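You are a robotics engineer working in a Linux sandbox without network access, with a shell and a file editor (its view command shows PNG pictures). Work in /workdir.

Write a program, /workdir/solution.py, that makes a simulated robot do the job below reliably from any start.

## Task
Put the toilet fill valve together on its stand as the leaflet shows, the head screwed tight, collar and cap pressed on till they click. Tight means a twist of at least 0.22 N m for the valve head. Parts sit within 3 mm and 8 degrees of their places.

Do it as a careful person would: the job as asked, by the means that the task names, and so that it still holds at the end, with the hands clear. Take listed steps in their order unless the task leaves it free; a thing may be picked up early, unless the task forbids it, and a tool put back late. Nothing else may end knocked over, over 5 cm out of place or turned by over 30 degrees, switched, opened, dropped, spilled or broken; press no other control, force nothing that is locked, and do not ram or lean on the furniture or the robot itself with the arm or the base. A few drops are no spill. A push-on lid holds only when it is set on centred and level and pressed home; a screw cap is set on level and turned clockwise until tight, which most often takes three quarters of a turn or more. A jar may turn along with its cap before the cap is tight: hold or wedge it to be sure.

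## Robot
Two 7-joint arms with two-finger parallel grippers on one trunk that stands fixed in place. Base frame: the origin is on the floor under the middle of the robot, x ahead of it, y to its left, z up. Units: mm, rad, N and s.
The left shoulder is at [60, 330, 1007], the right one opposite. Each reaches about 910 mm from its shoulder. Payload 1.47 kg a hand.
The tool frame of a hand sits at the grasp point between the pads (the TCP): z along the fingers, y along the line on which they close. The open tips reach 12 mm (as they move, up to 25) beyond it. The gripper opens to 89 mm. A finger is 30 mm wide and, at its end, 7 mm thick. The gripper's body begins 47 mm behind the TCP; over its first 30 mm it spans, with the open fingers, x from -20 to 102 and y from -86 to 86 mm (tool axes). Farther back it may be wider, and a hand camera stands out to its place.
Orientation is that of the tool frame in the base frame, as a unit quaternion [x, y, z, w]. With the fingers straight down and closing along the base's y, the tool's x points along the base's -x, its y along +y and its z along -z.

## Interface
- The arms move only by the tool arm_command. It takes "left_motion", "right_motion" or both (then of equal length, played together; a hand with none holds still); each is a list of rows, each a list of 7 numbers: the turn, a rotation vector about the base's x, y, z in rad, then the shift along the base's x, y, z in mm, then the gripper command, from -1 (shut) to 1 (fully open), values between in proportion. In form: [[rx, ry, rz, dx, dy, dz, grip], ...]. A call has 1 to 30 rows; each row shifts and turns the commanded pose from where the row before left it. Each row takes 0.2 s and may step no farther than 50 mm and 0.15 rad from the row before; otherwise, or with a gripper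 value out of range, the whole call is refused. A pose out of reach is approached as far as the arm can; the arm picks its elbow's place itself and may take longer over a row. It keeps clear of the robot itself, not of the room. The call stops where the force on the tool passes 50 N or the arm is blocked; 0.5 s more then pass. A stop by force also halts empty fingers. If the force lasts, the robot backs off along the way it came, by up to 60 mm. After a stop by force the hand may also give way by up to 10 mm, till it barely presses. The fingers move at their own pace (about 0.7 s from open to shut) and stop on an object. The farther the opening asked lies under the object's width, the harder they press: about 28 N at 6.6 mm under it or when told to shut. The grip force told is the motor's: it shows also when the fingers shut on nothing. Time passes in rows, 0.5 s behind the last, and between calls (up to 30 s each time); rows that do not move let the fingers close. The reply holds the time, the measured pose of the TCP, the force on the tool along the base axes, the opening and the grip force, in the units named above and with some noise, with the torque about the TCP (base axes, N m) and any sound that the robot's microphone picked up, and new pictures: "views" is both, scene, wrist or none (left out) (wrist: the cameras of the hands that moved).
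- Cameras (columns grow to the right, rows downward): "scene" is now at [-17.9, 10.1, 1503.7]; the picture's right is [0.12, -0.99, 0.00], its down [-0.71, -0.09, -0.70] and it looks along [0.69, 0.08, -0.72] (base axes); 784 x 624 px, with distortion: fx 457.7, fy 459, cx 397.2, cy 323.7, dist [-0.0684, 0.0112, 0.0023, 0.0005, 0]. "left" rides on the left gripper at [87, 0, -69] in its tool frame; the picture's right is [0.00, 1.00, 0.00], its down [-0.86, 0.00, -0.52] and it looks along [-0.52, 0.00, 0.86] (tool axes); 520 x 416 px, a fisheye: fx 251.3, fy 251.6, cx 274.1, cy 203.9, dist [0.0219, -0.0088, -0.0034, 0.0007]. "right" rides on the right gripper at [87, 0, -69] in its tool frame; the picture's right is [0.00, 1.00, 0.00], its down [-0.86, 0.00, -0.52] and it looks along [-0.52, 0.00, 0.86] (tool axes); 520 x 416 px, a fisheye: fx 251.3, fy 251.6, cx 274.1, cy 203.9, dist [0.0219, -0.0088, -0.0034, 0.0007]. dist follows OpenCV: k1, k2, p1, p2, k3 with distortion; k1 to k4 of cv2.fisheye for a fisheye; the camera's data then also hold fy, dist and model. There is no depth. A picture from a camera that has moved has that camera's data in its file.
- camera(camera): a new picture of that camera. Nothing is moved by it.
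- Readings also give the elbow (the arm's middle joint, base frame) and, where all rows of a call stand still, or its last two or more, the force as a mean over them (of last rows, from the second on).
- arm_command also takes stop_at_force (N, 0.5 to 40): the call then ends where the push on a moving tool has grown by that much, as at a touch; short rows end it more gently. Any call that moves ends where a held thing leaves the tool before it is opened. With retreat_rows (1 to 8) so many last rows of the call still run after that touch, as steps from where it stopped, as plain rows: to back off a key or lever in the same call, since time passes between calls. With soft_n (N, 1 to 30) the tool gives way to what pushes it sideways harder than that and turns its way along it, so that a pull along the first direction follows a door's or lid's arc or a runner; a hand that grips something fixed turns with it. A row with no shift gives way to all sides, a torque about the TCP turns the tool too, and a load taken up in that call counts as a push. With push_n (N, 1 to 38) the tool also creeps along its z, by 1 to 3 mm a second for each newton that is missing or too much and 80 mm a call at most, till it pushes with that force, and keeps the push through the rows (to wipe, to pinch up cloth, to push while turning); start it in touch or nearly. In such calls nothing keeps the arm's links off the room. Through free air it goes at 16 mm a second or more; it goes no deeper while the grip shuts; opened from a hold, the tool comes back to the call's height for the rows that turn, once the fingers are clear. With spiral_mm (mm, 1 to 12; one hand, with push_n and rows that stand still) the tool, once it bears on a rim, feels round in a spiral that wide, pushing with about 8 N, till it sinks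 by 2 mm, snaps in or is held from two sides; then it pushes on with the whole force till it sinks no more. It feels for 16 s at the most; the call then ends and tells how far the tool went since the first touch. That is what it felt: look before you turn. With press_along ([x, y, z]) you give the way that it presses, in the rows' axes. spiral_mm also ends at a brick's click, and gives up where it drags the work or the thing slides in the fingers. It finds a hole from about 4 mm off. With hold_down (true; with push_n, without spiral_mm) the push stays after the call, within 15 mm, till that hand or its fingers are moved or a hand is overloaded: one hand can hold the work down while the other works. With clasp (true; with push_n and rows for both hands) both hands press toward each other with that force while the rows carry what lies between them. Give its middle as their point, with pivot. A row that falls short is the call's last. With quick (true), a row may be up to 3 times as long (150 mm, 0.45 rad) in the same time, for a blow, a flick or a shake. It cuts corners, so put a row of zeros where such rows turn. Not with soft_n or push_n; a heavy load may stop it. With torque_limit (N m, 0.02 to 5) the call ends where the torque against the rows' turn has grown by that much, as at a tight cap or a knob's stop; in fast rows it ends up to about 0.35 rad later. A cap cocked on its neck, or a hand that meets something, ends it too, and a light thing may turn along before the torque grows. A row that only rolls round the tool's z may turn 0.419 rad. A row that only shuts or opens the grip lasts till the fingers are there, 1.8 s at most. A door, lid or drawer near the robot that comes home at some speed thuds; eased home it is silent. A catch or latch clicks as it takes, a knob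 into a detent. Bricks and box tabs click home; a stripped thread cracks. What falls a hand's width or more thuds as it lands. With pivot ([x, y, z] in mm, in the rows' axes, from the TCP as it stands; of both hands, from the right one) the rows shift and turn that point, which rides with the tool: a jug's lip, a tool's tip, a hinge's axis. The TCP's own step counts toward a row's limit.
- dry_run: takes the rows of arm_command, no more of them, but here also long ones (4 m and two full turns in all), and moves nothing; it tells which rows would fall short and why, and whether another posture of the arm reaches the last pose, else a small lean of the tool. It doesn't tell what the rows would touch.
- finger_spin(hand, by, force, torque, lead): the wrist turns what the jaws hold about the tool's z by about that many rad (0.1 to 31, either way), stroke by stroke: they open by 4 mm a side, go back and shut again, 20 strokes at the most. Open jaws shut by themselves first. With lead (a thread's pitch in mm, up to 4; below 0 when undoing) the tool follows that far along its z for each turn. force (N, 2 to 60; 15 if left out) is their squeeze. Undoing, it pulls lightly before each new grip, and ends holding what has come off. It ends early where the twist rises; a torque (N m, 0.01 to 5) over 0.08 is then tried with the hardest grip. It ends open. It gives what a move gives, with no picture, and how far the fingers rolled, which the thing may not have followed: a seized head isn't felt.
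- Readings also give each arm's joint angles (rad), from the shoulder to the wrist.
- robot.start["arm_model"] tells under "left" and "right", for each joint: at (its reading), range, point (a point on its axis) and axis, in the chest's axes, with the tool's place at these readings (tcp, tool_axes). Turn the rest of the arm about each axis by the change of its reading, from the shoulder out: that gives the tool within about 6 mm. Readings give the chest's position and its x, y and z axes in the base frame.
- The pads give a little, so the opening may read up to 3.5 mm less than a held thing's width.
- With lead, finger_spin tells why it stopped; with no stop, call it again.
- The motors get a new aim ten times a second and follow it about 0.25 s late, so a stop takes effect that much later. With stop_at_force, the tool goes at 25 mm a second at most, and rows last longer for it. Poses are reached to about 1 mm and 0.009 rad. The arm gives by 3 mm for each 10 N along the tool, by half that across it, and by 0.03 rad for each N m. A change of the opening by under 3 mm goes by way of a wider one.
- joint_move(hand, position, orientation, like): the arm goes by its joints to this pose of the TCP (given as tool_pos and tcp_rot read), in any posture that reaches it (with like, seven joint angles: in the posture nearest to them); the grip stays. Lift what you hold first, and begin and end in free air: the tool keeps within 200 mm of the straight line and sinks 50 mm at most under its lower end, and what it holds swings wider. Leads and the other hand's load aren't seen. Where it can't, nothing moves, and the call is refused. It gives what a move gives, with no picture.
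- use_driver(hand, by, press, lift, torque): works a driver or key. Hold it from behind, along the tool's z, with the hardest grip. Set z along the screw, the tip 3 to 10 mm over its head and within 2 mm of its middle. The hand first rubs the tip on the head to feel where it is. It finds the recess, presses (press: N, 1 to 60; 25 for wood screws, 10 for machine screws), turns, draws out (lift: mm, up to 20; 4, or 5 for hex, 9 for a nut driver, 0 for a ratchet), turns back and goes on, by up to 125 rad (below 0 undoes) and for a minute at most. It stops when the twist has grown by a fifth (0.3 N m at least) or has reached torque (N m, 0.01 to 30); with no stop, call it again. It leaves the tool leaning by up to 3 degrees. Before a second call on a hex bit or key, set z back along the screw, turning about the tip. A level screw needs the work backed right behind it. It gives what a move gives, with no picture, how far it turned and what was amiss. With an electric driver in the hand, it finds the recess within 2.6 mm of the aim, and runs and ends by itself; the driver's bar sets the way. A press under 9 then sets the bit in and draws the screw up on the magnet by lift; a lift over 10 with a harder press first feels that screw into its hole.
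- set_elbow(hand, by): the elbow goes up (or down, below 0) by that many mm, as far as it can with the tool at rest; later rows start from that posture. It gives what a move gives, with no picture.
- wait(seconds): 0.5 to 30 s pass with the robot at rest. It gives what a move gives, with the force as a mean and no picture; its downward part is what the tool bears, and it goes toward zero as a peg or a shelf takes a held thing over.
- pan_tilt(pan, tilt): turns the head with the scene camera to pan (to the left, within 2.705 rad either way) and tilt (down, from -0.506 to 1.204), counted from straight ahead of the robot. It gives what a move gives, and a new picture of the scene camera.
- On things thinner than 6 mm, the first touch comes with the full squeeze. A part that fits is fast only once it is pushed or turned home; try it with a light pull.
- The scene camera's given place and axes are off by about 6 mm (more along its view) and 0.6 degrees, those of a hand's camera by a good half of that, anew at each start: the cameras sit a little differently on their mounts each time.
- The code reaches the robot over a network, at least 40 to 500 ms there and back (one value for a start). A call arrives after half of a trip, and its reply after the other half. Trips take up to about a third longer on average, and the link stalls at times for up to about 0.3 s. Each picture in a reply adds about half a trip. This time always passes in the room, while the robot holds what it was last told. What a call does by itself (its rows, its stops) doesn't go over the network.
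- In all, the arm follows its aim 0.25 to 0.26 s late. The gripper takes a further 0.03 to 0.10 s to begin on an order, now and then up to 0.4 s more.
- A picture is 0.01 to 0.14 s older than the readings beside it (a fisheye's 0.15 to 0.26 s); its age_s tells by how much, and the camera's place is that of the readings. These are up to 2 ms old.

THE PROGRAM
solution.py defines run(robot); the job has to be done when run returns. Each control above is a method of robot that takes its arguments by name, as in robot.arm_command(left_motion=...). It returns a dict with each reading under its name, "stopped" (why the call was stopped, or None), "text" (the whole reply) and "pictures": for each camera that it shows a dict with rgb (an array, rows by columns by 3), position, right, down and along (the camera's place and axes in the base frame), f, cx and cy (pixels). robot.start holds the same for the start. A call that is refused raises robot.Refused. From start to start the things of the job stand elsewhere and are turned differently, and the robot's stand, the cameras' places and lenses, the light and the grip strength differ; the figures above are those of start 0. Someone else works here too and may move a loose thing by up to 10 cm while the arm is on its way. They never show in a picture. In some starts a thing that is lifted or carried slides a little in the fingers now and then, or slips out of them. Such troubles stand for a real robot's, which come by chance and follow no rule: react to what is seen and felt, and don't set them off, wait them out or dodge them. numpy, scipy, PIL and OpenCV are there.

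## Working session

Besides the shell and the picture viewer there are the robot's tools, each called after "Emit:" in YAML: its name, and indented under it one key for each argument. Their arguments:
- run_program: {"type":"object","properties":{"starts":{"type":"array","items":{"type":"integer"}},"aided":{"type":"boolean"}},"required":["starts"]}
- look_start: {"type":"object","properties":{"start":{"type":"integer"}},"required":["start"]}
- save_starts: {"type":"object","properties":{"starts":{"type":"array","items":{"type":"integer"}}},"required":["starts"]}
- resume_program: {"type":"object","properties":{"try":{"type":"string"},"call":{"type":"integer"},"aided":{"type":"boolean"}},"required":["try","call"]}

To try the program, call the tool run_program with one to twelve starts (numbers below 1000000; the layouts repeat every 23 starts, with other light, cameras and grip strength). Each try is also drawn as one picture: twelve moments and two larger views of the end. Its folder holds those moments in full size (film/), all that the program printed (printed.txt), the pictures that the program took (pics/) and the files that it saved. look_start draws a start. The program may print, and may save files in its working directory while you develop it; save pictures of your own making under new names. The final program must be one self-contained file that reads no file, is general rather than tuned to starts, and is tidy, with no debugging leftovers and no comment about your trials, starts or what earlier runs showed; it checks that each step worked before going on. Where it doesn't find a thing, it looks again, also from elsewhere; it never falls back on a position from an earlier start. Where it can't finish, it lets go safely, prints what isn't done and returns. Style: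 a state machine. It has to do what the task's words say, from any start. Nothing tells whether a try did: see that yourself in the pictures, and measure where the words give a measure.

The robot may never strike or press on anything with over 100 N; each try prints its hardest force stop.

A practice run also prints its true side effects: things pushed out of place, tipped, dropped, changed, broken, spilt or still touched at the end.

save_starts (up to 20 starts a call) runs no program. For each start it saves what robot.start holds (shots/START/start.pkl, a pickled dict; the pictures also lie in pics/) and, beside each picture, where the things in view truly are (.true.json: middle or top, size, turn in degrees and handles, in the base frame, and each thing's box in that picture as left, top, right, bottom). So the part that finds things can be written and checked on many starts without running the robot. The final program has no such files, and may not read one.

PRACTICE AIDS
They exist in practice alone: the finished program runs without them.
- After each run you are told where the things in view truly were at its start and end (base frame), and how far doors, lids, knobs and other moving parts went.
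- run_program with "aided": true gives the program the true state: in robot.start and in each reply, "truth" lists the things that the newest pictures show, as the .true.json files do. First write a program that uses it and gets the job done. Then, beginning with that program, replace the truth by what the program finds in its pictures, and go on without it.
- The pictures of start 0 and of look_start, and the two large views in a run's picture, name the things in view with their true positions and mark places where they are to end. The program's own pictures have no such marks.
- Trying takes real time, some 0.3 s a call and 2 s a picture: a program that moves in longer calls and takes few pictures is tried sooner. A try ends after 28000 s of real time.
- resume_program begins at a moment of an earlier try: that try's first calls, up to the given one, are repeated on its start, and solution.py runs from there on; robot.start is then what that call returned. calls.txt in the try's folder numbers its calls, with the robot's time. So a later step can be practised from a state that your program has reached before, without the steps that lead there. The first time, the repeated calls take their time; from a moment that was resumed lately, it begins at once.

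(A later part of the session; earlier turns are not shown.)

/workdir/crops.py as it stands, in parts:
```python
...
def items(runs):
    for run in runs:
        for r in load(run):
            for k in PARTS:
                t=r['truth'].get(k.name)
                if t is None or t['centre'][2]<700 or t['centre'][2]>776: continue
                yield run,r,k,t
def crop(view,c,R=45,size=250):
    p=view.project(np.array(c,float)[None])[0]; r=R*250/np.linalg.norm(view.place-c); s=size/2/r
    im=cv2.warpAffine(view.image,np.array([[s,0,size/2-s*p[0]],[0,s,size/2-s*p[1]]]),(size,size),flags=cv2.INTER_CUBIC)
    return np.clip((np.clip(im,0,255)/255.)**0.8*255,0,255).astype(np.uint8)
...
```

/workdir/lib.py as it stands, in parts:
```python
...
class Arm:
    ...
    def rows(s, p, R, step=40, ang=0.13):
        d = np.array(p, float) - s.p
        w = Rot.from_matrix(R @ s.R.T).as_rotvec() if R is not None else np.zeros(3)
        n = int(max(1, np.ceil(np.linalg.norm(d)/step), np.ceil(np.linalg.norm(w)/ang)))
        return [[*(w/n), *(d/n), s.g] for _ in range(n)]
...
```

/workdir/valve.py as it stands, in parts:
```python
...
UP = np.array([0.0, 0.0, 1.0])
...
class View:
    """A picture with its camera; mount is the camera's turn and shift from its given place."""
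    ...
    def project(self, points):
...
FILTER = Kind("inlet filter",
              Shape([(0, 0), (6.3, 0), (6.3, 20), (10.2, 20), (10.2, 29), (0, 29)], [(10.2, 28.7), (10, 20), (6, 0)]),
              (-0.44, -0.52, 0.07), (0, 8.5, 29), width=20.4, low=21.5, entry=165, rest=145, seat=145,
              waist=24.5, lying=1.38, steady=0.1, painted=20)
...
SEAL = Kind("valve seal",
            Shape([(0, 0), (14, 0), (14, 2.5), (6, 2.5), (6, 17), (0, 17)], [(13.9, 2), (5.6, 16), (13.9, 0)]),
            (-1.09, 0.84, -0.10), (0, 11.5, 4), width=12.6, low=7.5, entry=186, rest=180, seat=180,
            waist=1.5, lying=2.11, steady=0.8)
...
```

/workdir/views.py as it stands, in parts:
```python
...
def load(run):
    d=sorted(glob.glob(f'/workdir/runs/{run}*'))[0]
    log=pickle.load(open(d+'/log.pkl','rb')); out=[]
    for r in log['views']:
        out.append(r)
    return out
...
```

```bash
cd /workdir; export OMP_NUM_THREADS=1; md5sum solution.py valve.py runs/050_start523/solution.py; cat > hidden.py <<'E'
import sys,json,glob,numpy as np
from PIL import Image,ImageDraw
from valve import *
END={500:(697,-14),501:(705,127),502:(602,-489),503:(604,-51),504:(699,-88),505:(698,53),506:(696,56),507:(724,-128),508:(702,114),509:(709,-29),510:(698,82),511:(663,-14),
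512:(699,-79),513:(703,74),514:(699,62),515:(713,64),516:(574,-227),517:(671,-56),518:(670,-155),519:(706,-83),520:(561,-446),521:(654,73),522:(701,-33),523:(697,-15)}
S=190; W=Image.new('RGB',(8*S,6*S))
for i,(n,xy) in enumerate(END.items()):
    d=glob.glob(f'runs/0??_start{n}')[0]; foot=np.array([*xy,740.]); rows=[]
    for f in sorted(glob.glob(d+'/pics/*.json')):
        if 'scene' in f or 'true' in f: continue
        p=json.load(open(f)); im=Image.open(f[:-5]+'.png').convert('RGB'); p['rgb']=np.array(im)
        v=View(p); L=np.log(v.image+8)
        if np.linalg.norm(v.place-foot-UP*175)>300: continue
        r=[]
        for k,z in ((FILTER,174),(SEAL,190)):
            px=v.project(foot+UP*z)
            x,y=px.round().astype(int)
            if not(40<x<480 and 40<y<376): r.append(None); continue
            patch=L[y-9:y+10,x-9:x+10]; rg=patch[...,0]-patch[...,1]
            share=(rg<-0.35).mean() if k is FILTER else ((rg>0.6)&(patch[...,2]-patch[...,1]>-0.35)).mean()
            r.append((share,im.crop((x-40,y-40,x+40,y+40)),f.split('/')[-1][:3]))
        rows.append(r)
    for j in (0,1):
        c=[r[j] for r in rows if r[j] and r[j][0]>0.15]
        if not c: print(n,j,'none'); continue
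        t=c[-1][1].resize((S,S),Image.LANCZOS); ImageDraw.Draw(t).text((3,3),f"{n} {('filter','seal')[j]} #{c[-1][2]}",fill=(255,255,0))
        W.paste(t,((i%4*2+j)*S,i//4*S))
W.save('hidden.png')
E
python3 hidden.py; python3 - <<'E'
from PIL import Image, ImageDraw
import glob
W=Image.new('RGB',(4*392,3*312))
for i,d in enumerate(sorted(glob.glob('runs/050_*'))):
    im=Image.open(sorted(glob.glob(d+'/film/*.png'))[-1]).convert('RGB')
    w,h=im.size
    im=im.crop((w*0.2,h*0.15,w*0.8,h*0.75)).resize((392,312),Image.LANCZOS)
    ImageDraw.Draw(im).text((4,4),d[-3:],fill=(255,0,0))
    W.paste(im,(i%4*392,i//4*312))
W.save('ends050.png')
E
```

```text
a88e2d9fc29738d44012197be5c23027  solution.py
a88e2d9fc29738d44012197be5c23027  valve.py
a88e2d9fc29738d44012197be5c23027  runs/050_start523/solution.py
```

View /workdir/hidden.png

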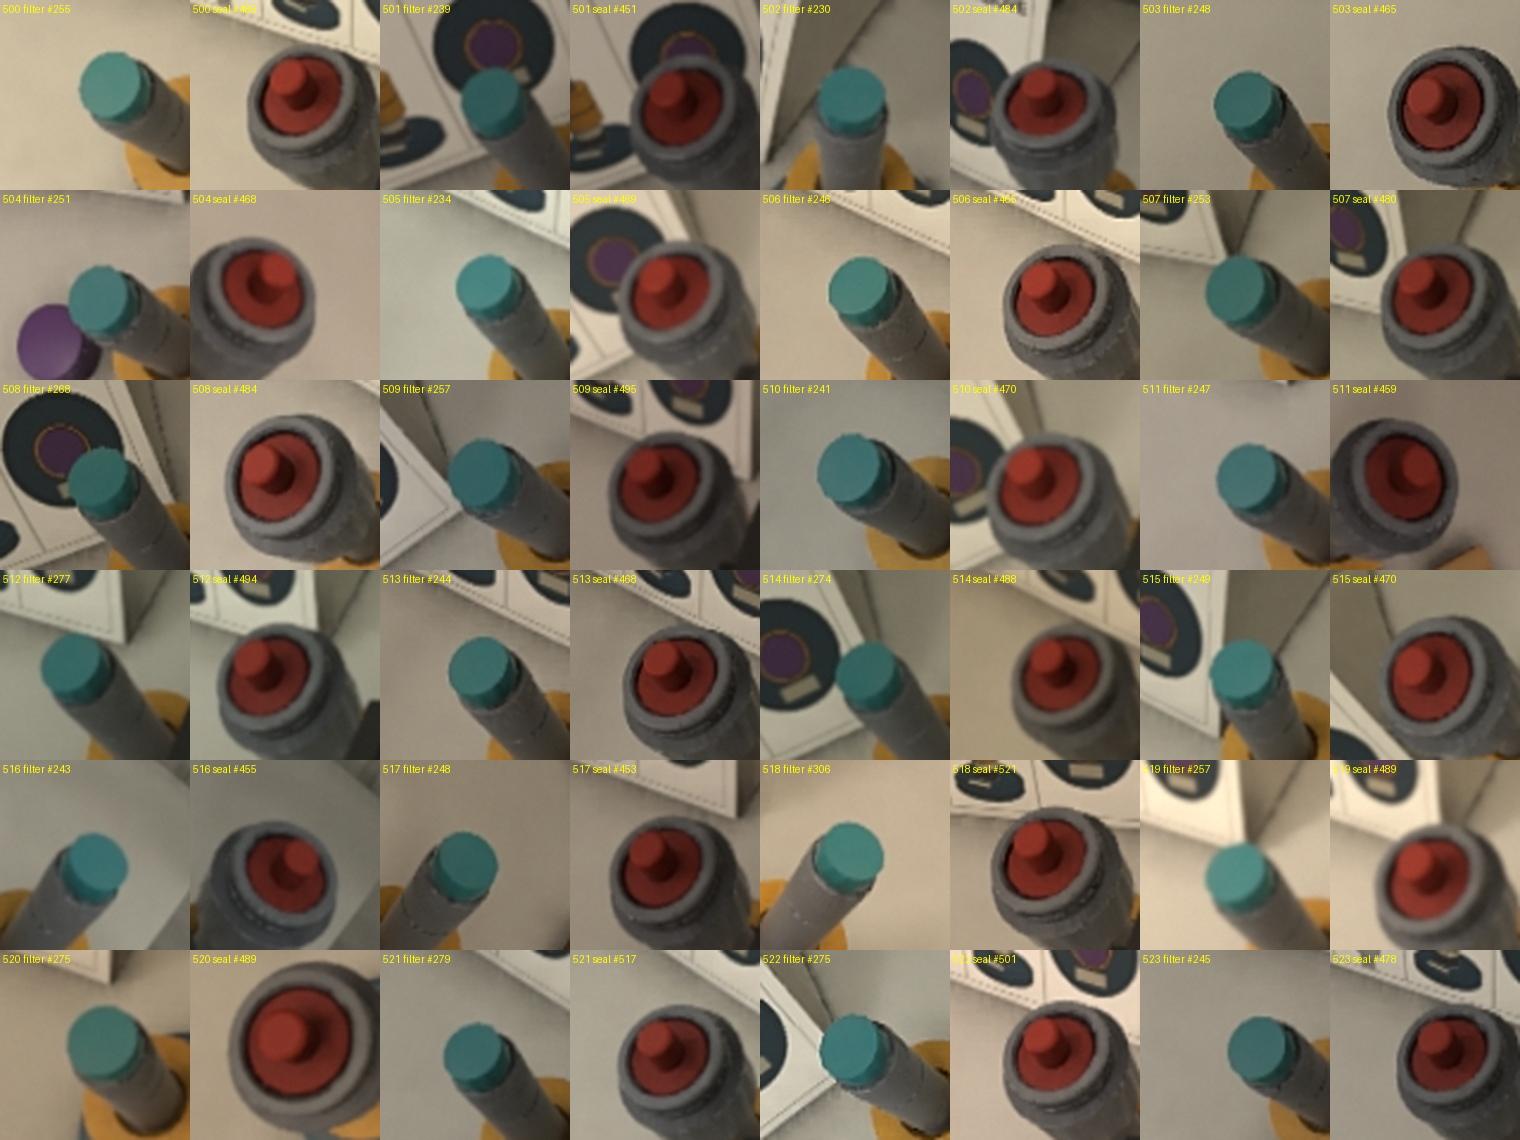

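View /workdir/ends050.png

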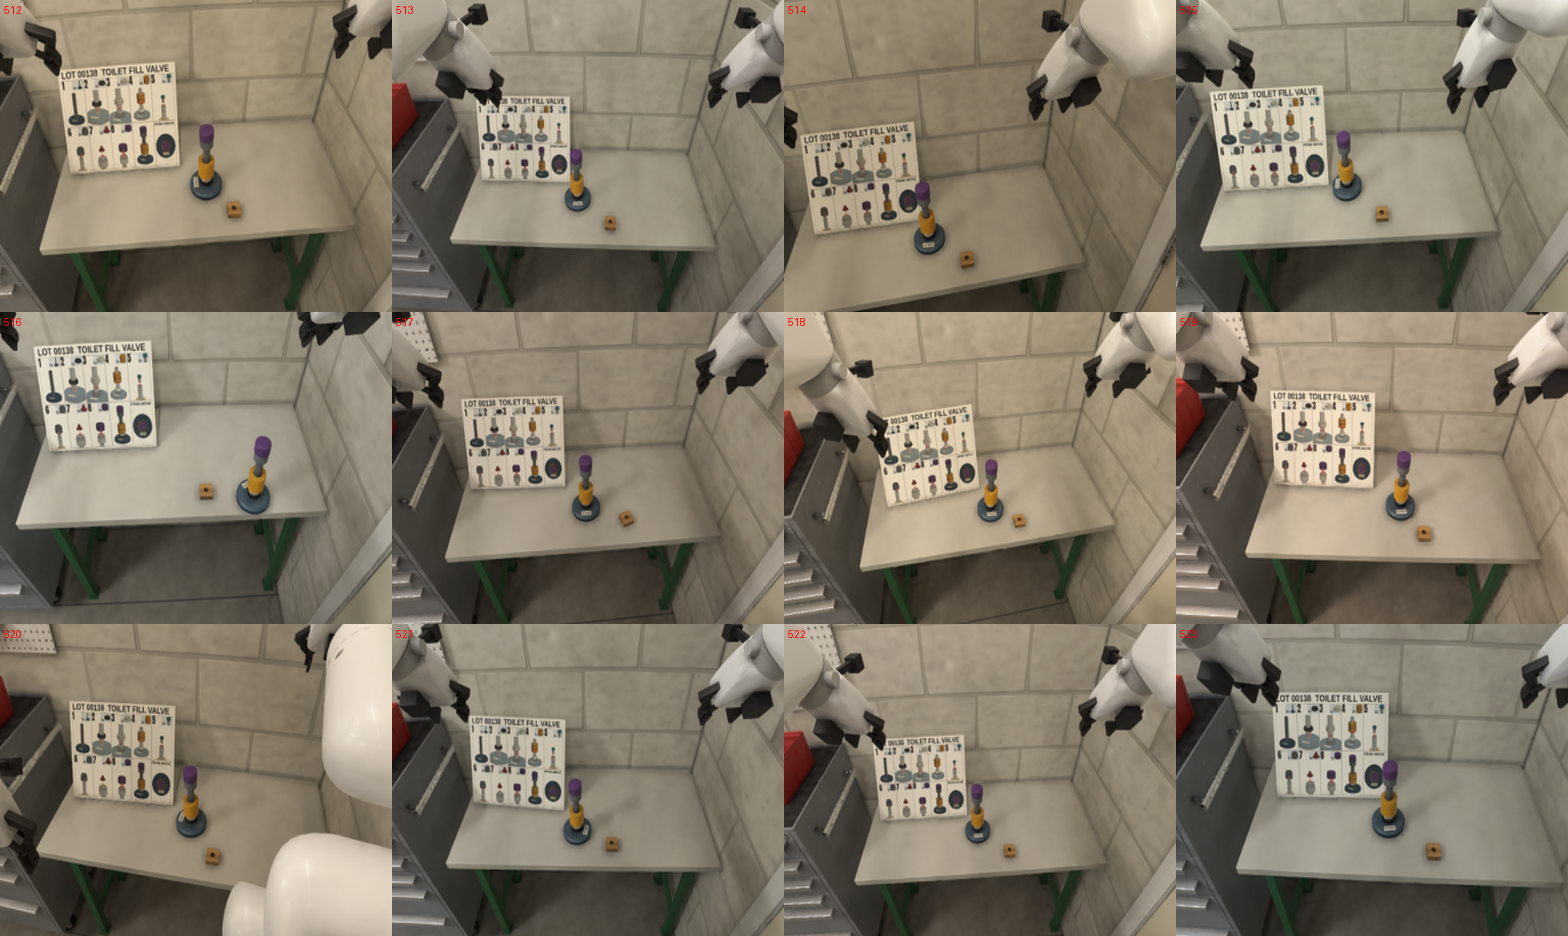

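```bash
cd /workdir; cmp solution.py valve.py && echo same; python3 -m py_compile solution.py && echo compiles; grep -nE '^(import|from) ' solution.py; echo "file access / aids / trial talk:"; grep -nEi 'open\(|pickle|np\.load|imread|imwrite|truth|aided|sleep|trial|debug|start [0-9]|run [0-9]' solution.py; echo "prints:"; grep -n 'print(' solution.py; awk 'length>120' solution.py | wc -l; echo; grep -H Setback runs/049_*/printed.txt runs/050_*/printed.txt | cut -c1-150; grep -ho 'twist of [0-9.]*[0-9]' runs/049_*/printed.txt runs/050_*/printed.txt | sort | uniq -c
```

```text
same
compiles
5:from dataclasses import dataclass, field, replace
6:from itertools import islice, product
8:import cv2
9:import numpy as np
10:from scipy.optimize import least_squares
11:from scipy.spatial import ConvexHull
12:from scipy.spatial.transform import Rotation
file access / aids / trial talk:
prints:
1403:            print(f"Setback: {trouble}.")
1786:            print(f"The valve head has taken a twist of {twist:.2f} N m.")
1874:            print("Not done: " + ", ".join(part.name for part in self.todo) + ".")
1876:            print("The fill valve is put together.")
0

runs/049_start502/printed.txt:Setback: the right arm was stopped: stopped (right hand): the held thing left the tool; the commanded pose is now the me
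runs/050_start515/printed.txt:Setback: the cone washer is not in the fingers as it should be.
runs/050_start518/printed.txt:Setback: the right arm was stopped: stopped (right hand): the held thing left the tool; the commanded pose is now the me
runs/050_start518/printed.txt:Setback: the right arm was stopped: stopped in row 7 (right hand): the held thing left the tool; the commanded pose is n
runs/050_start521/printed.txt:Setback: the right arm was stopped: stopped (right hand): the held thing left the tool; the commanded pose is now the me
      1 twist of 0.35
     10 twist of 0.36
      8 twist of 0.37
      4 twist of 0.38
      1 twist of 0.39
```

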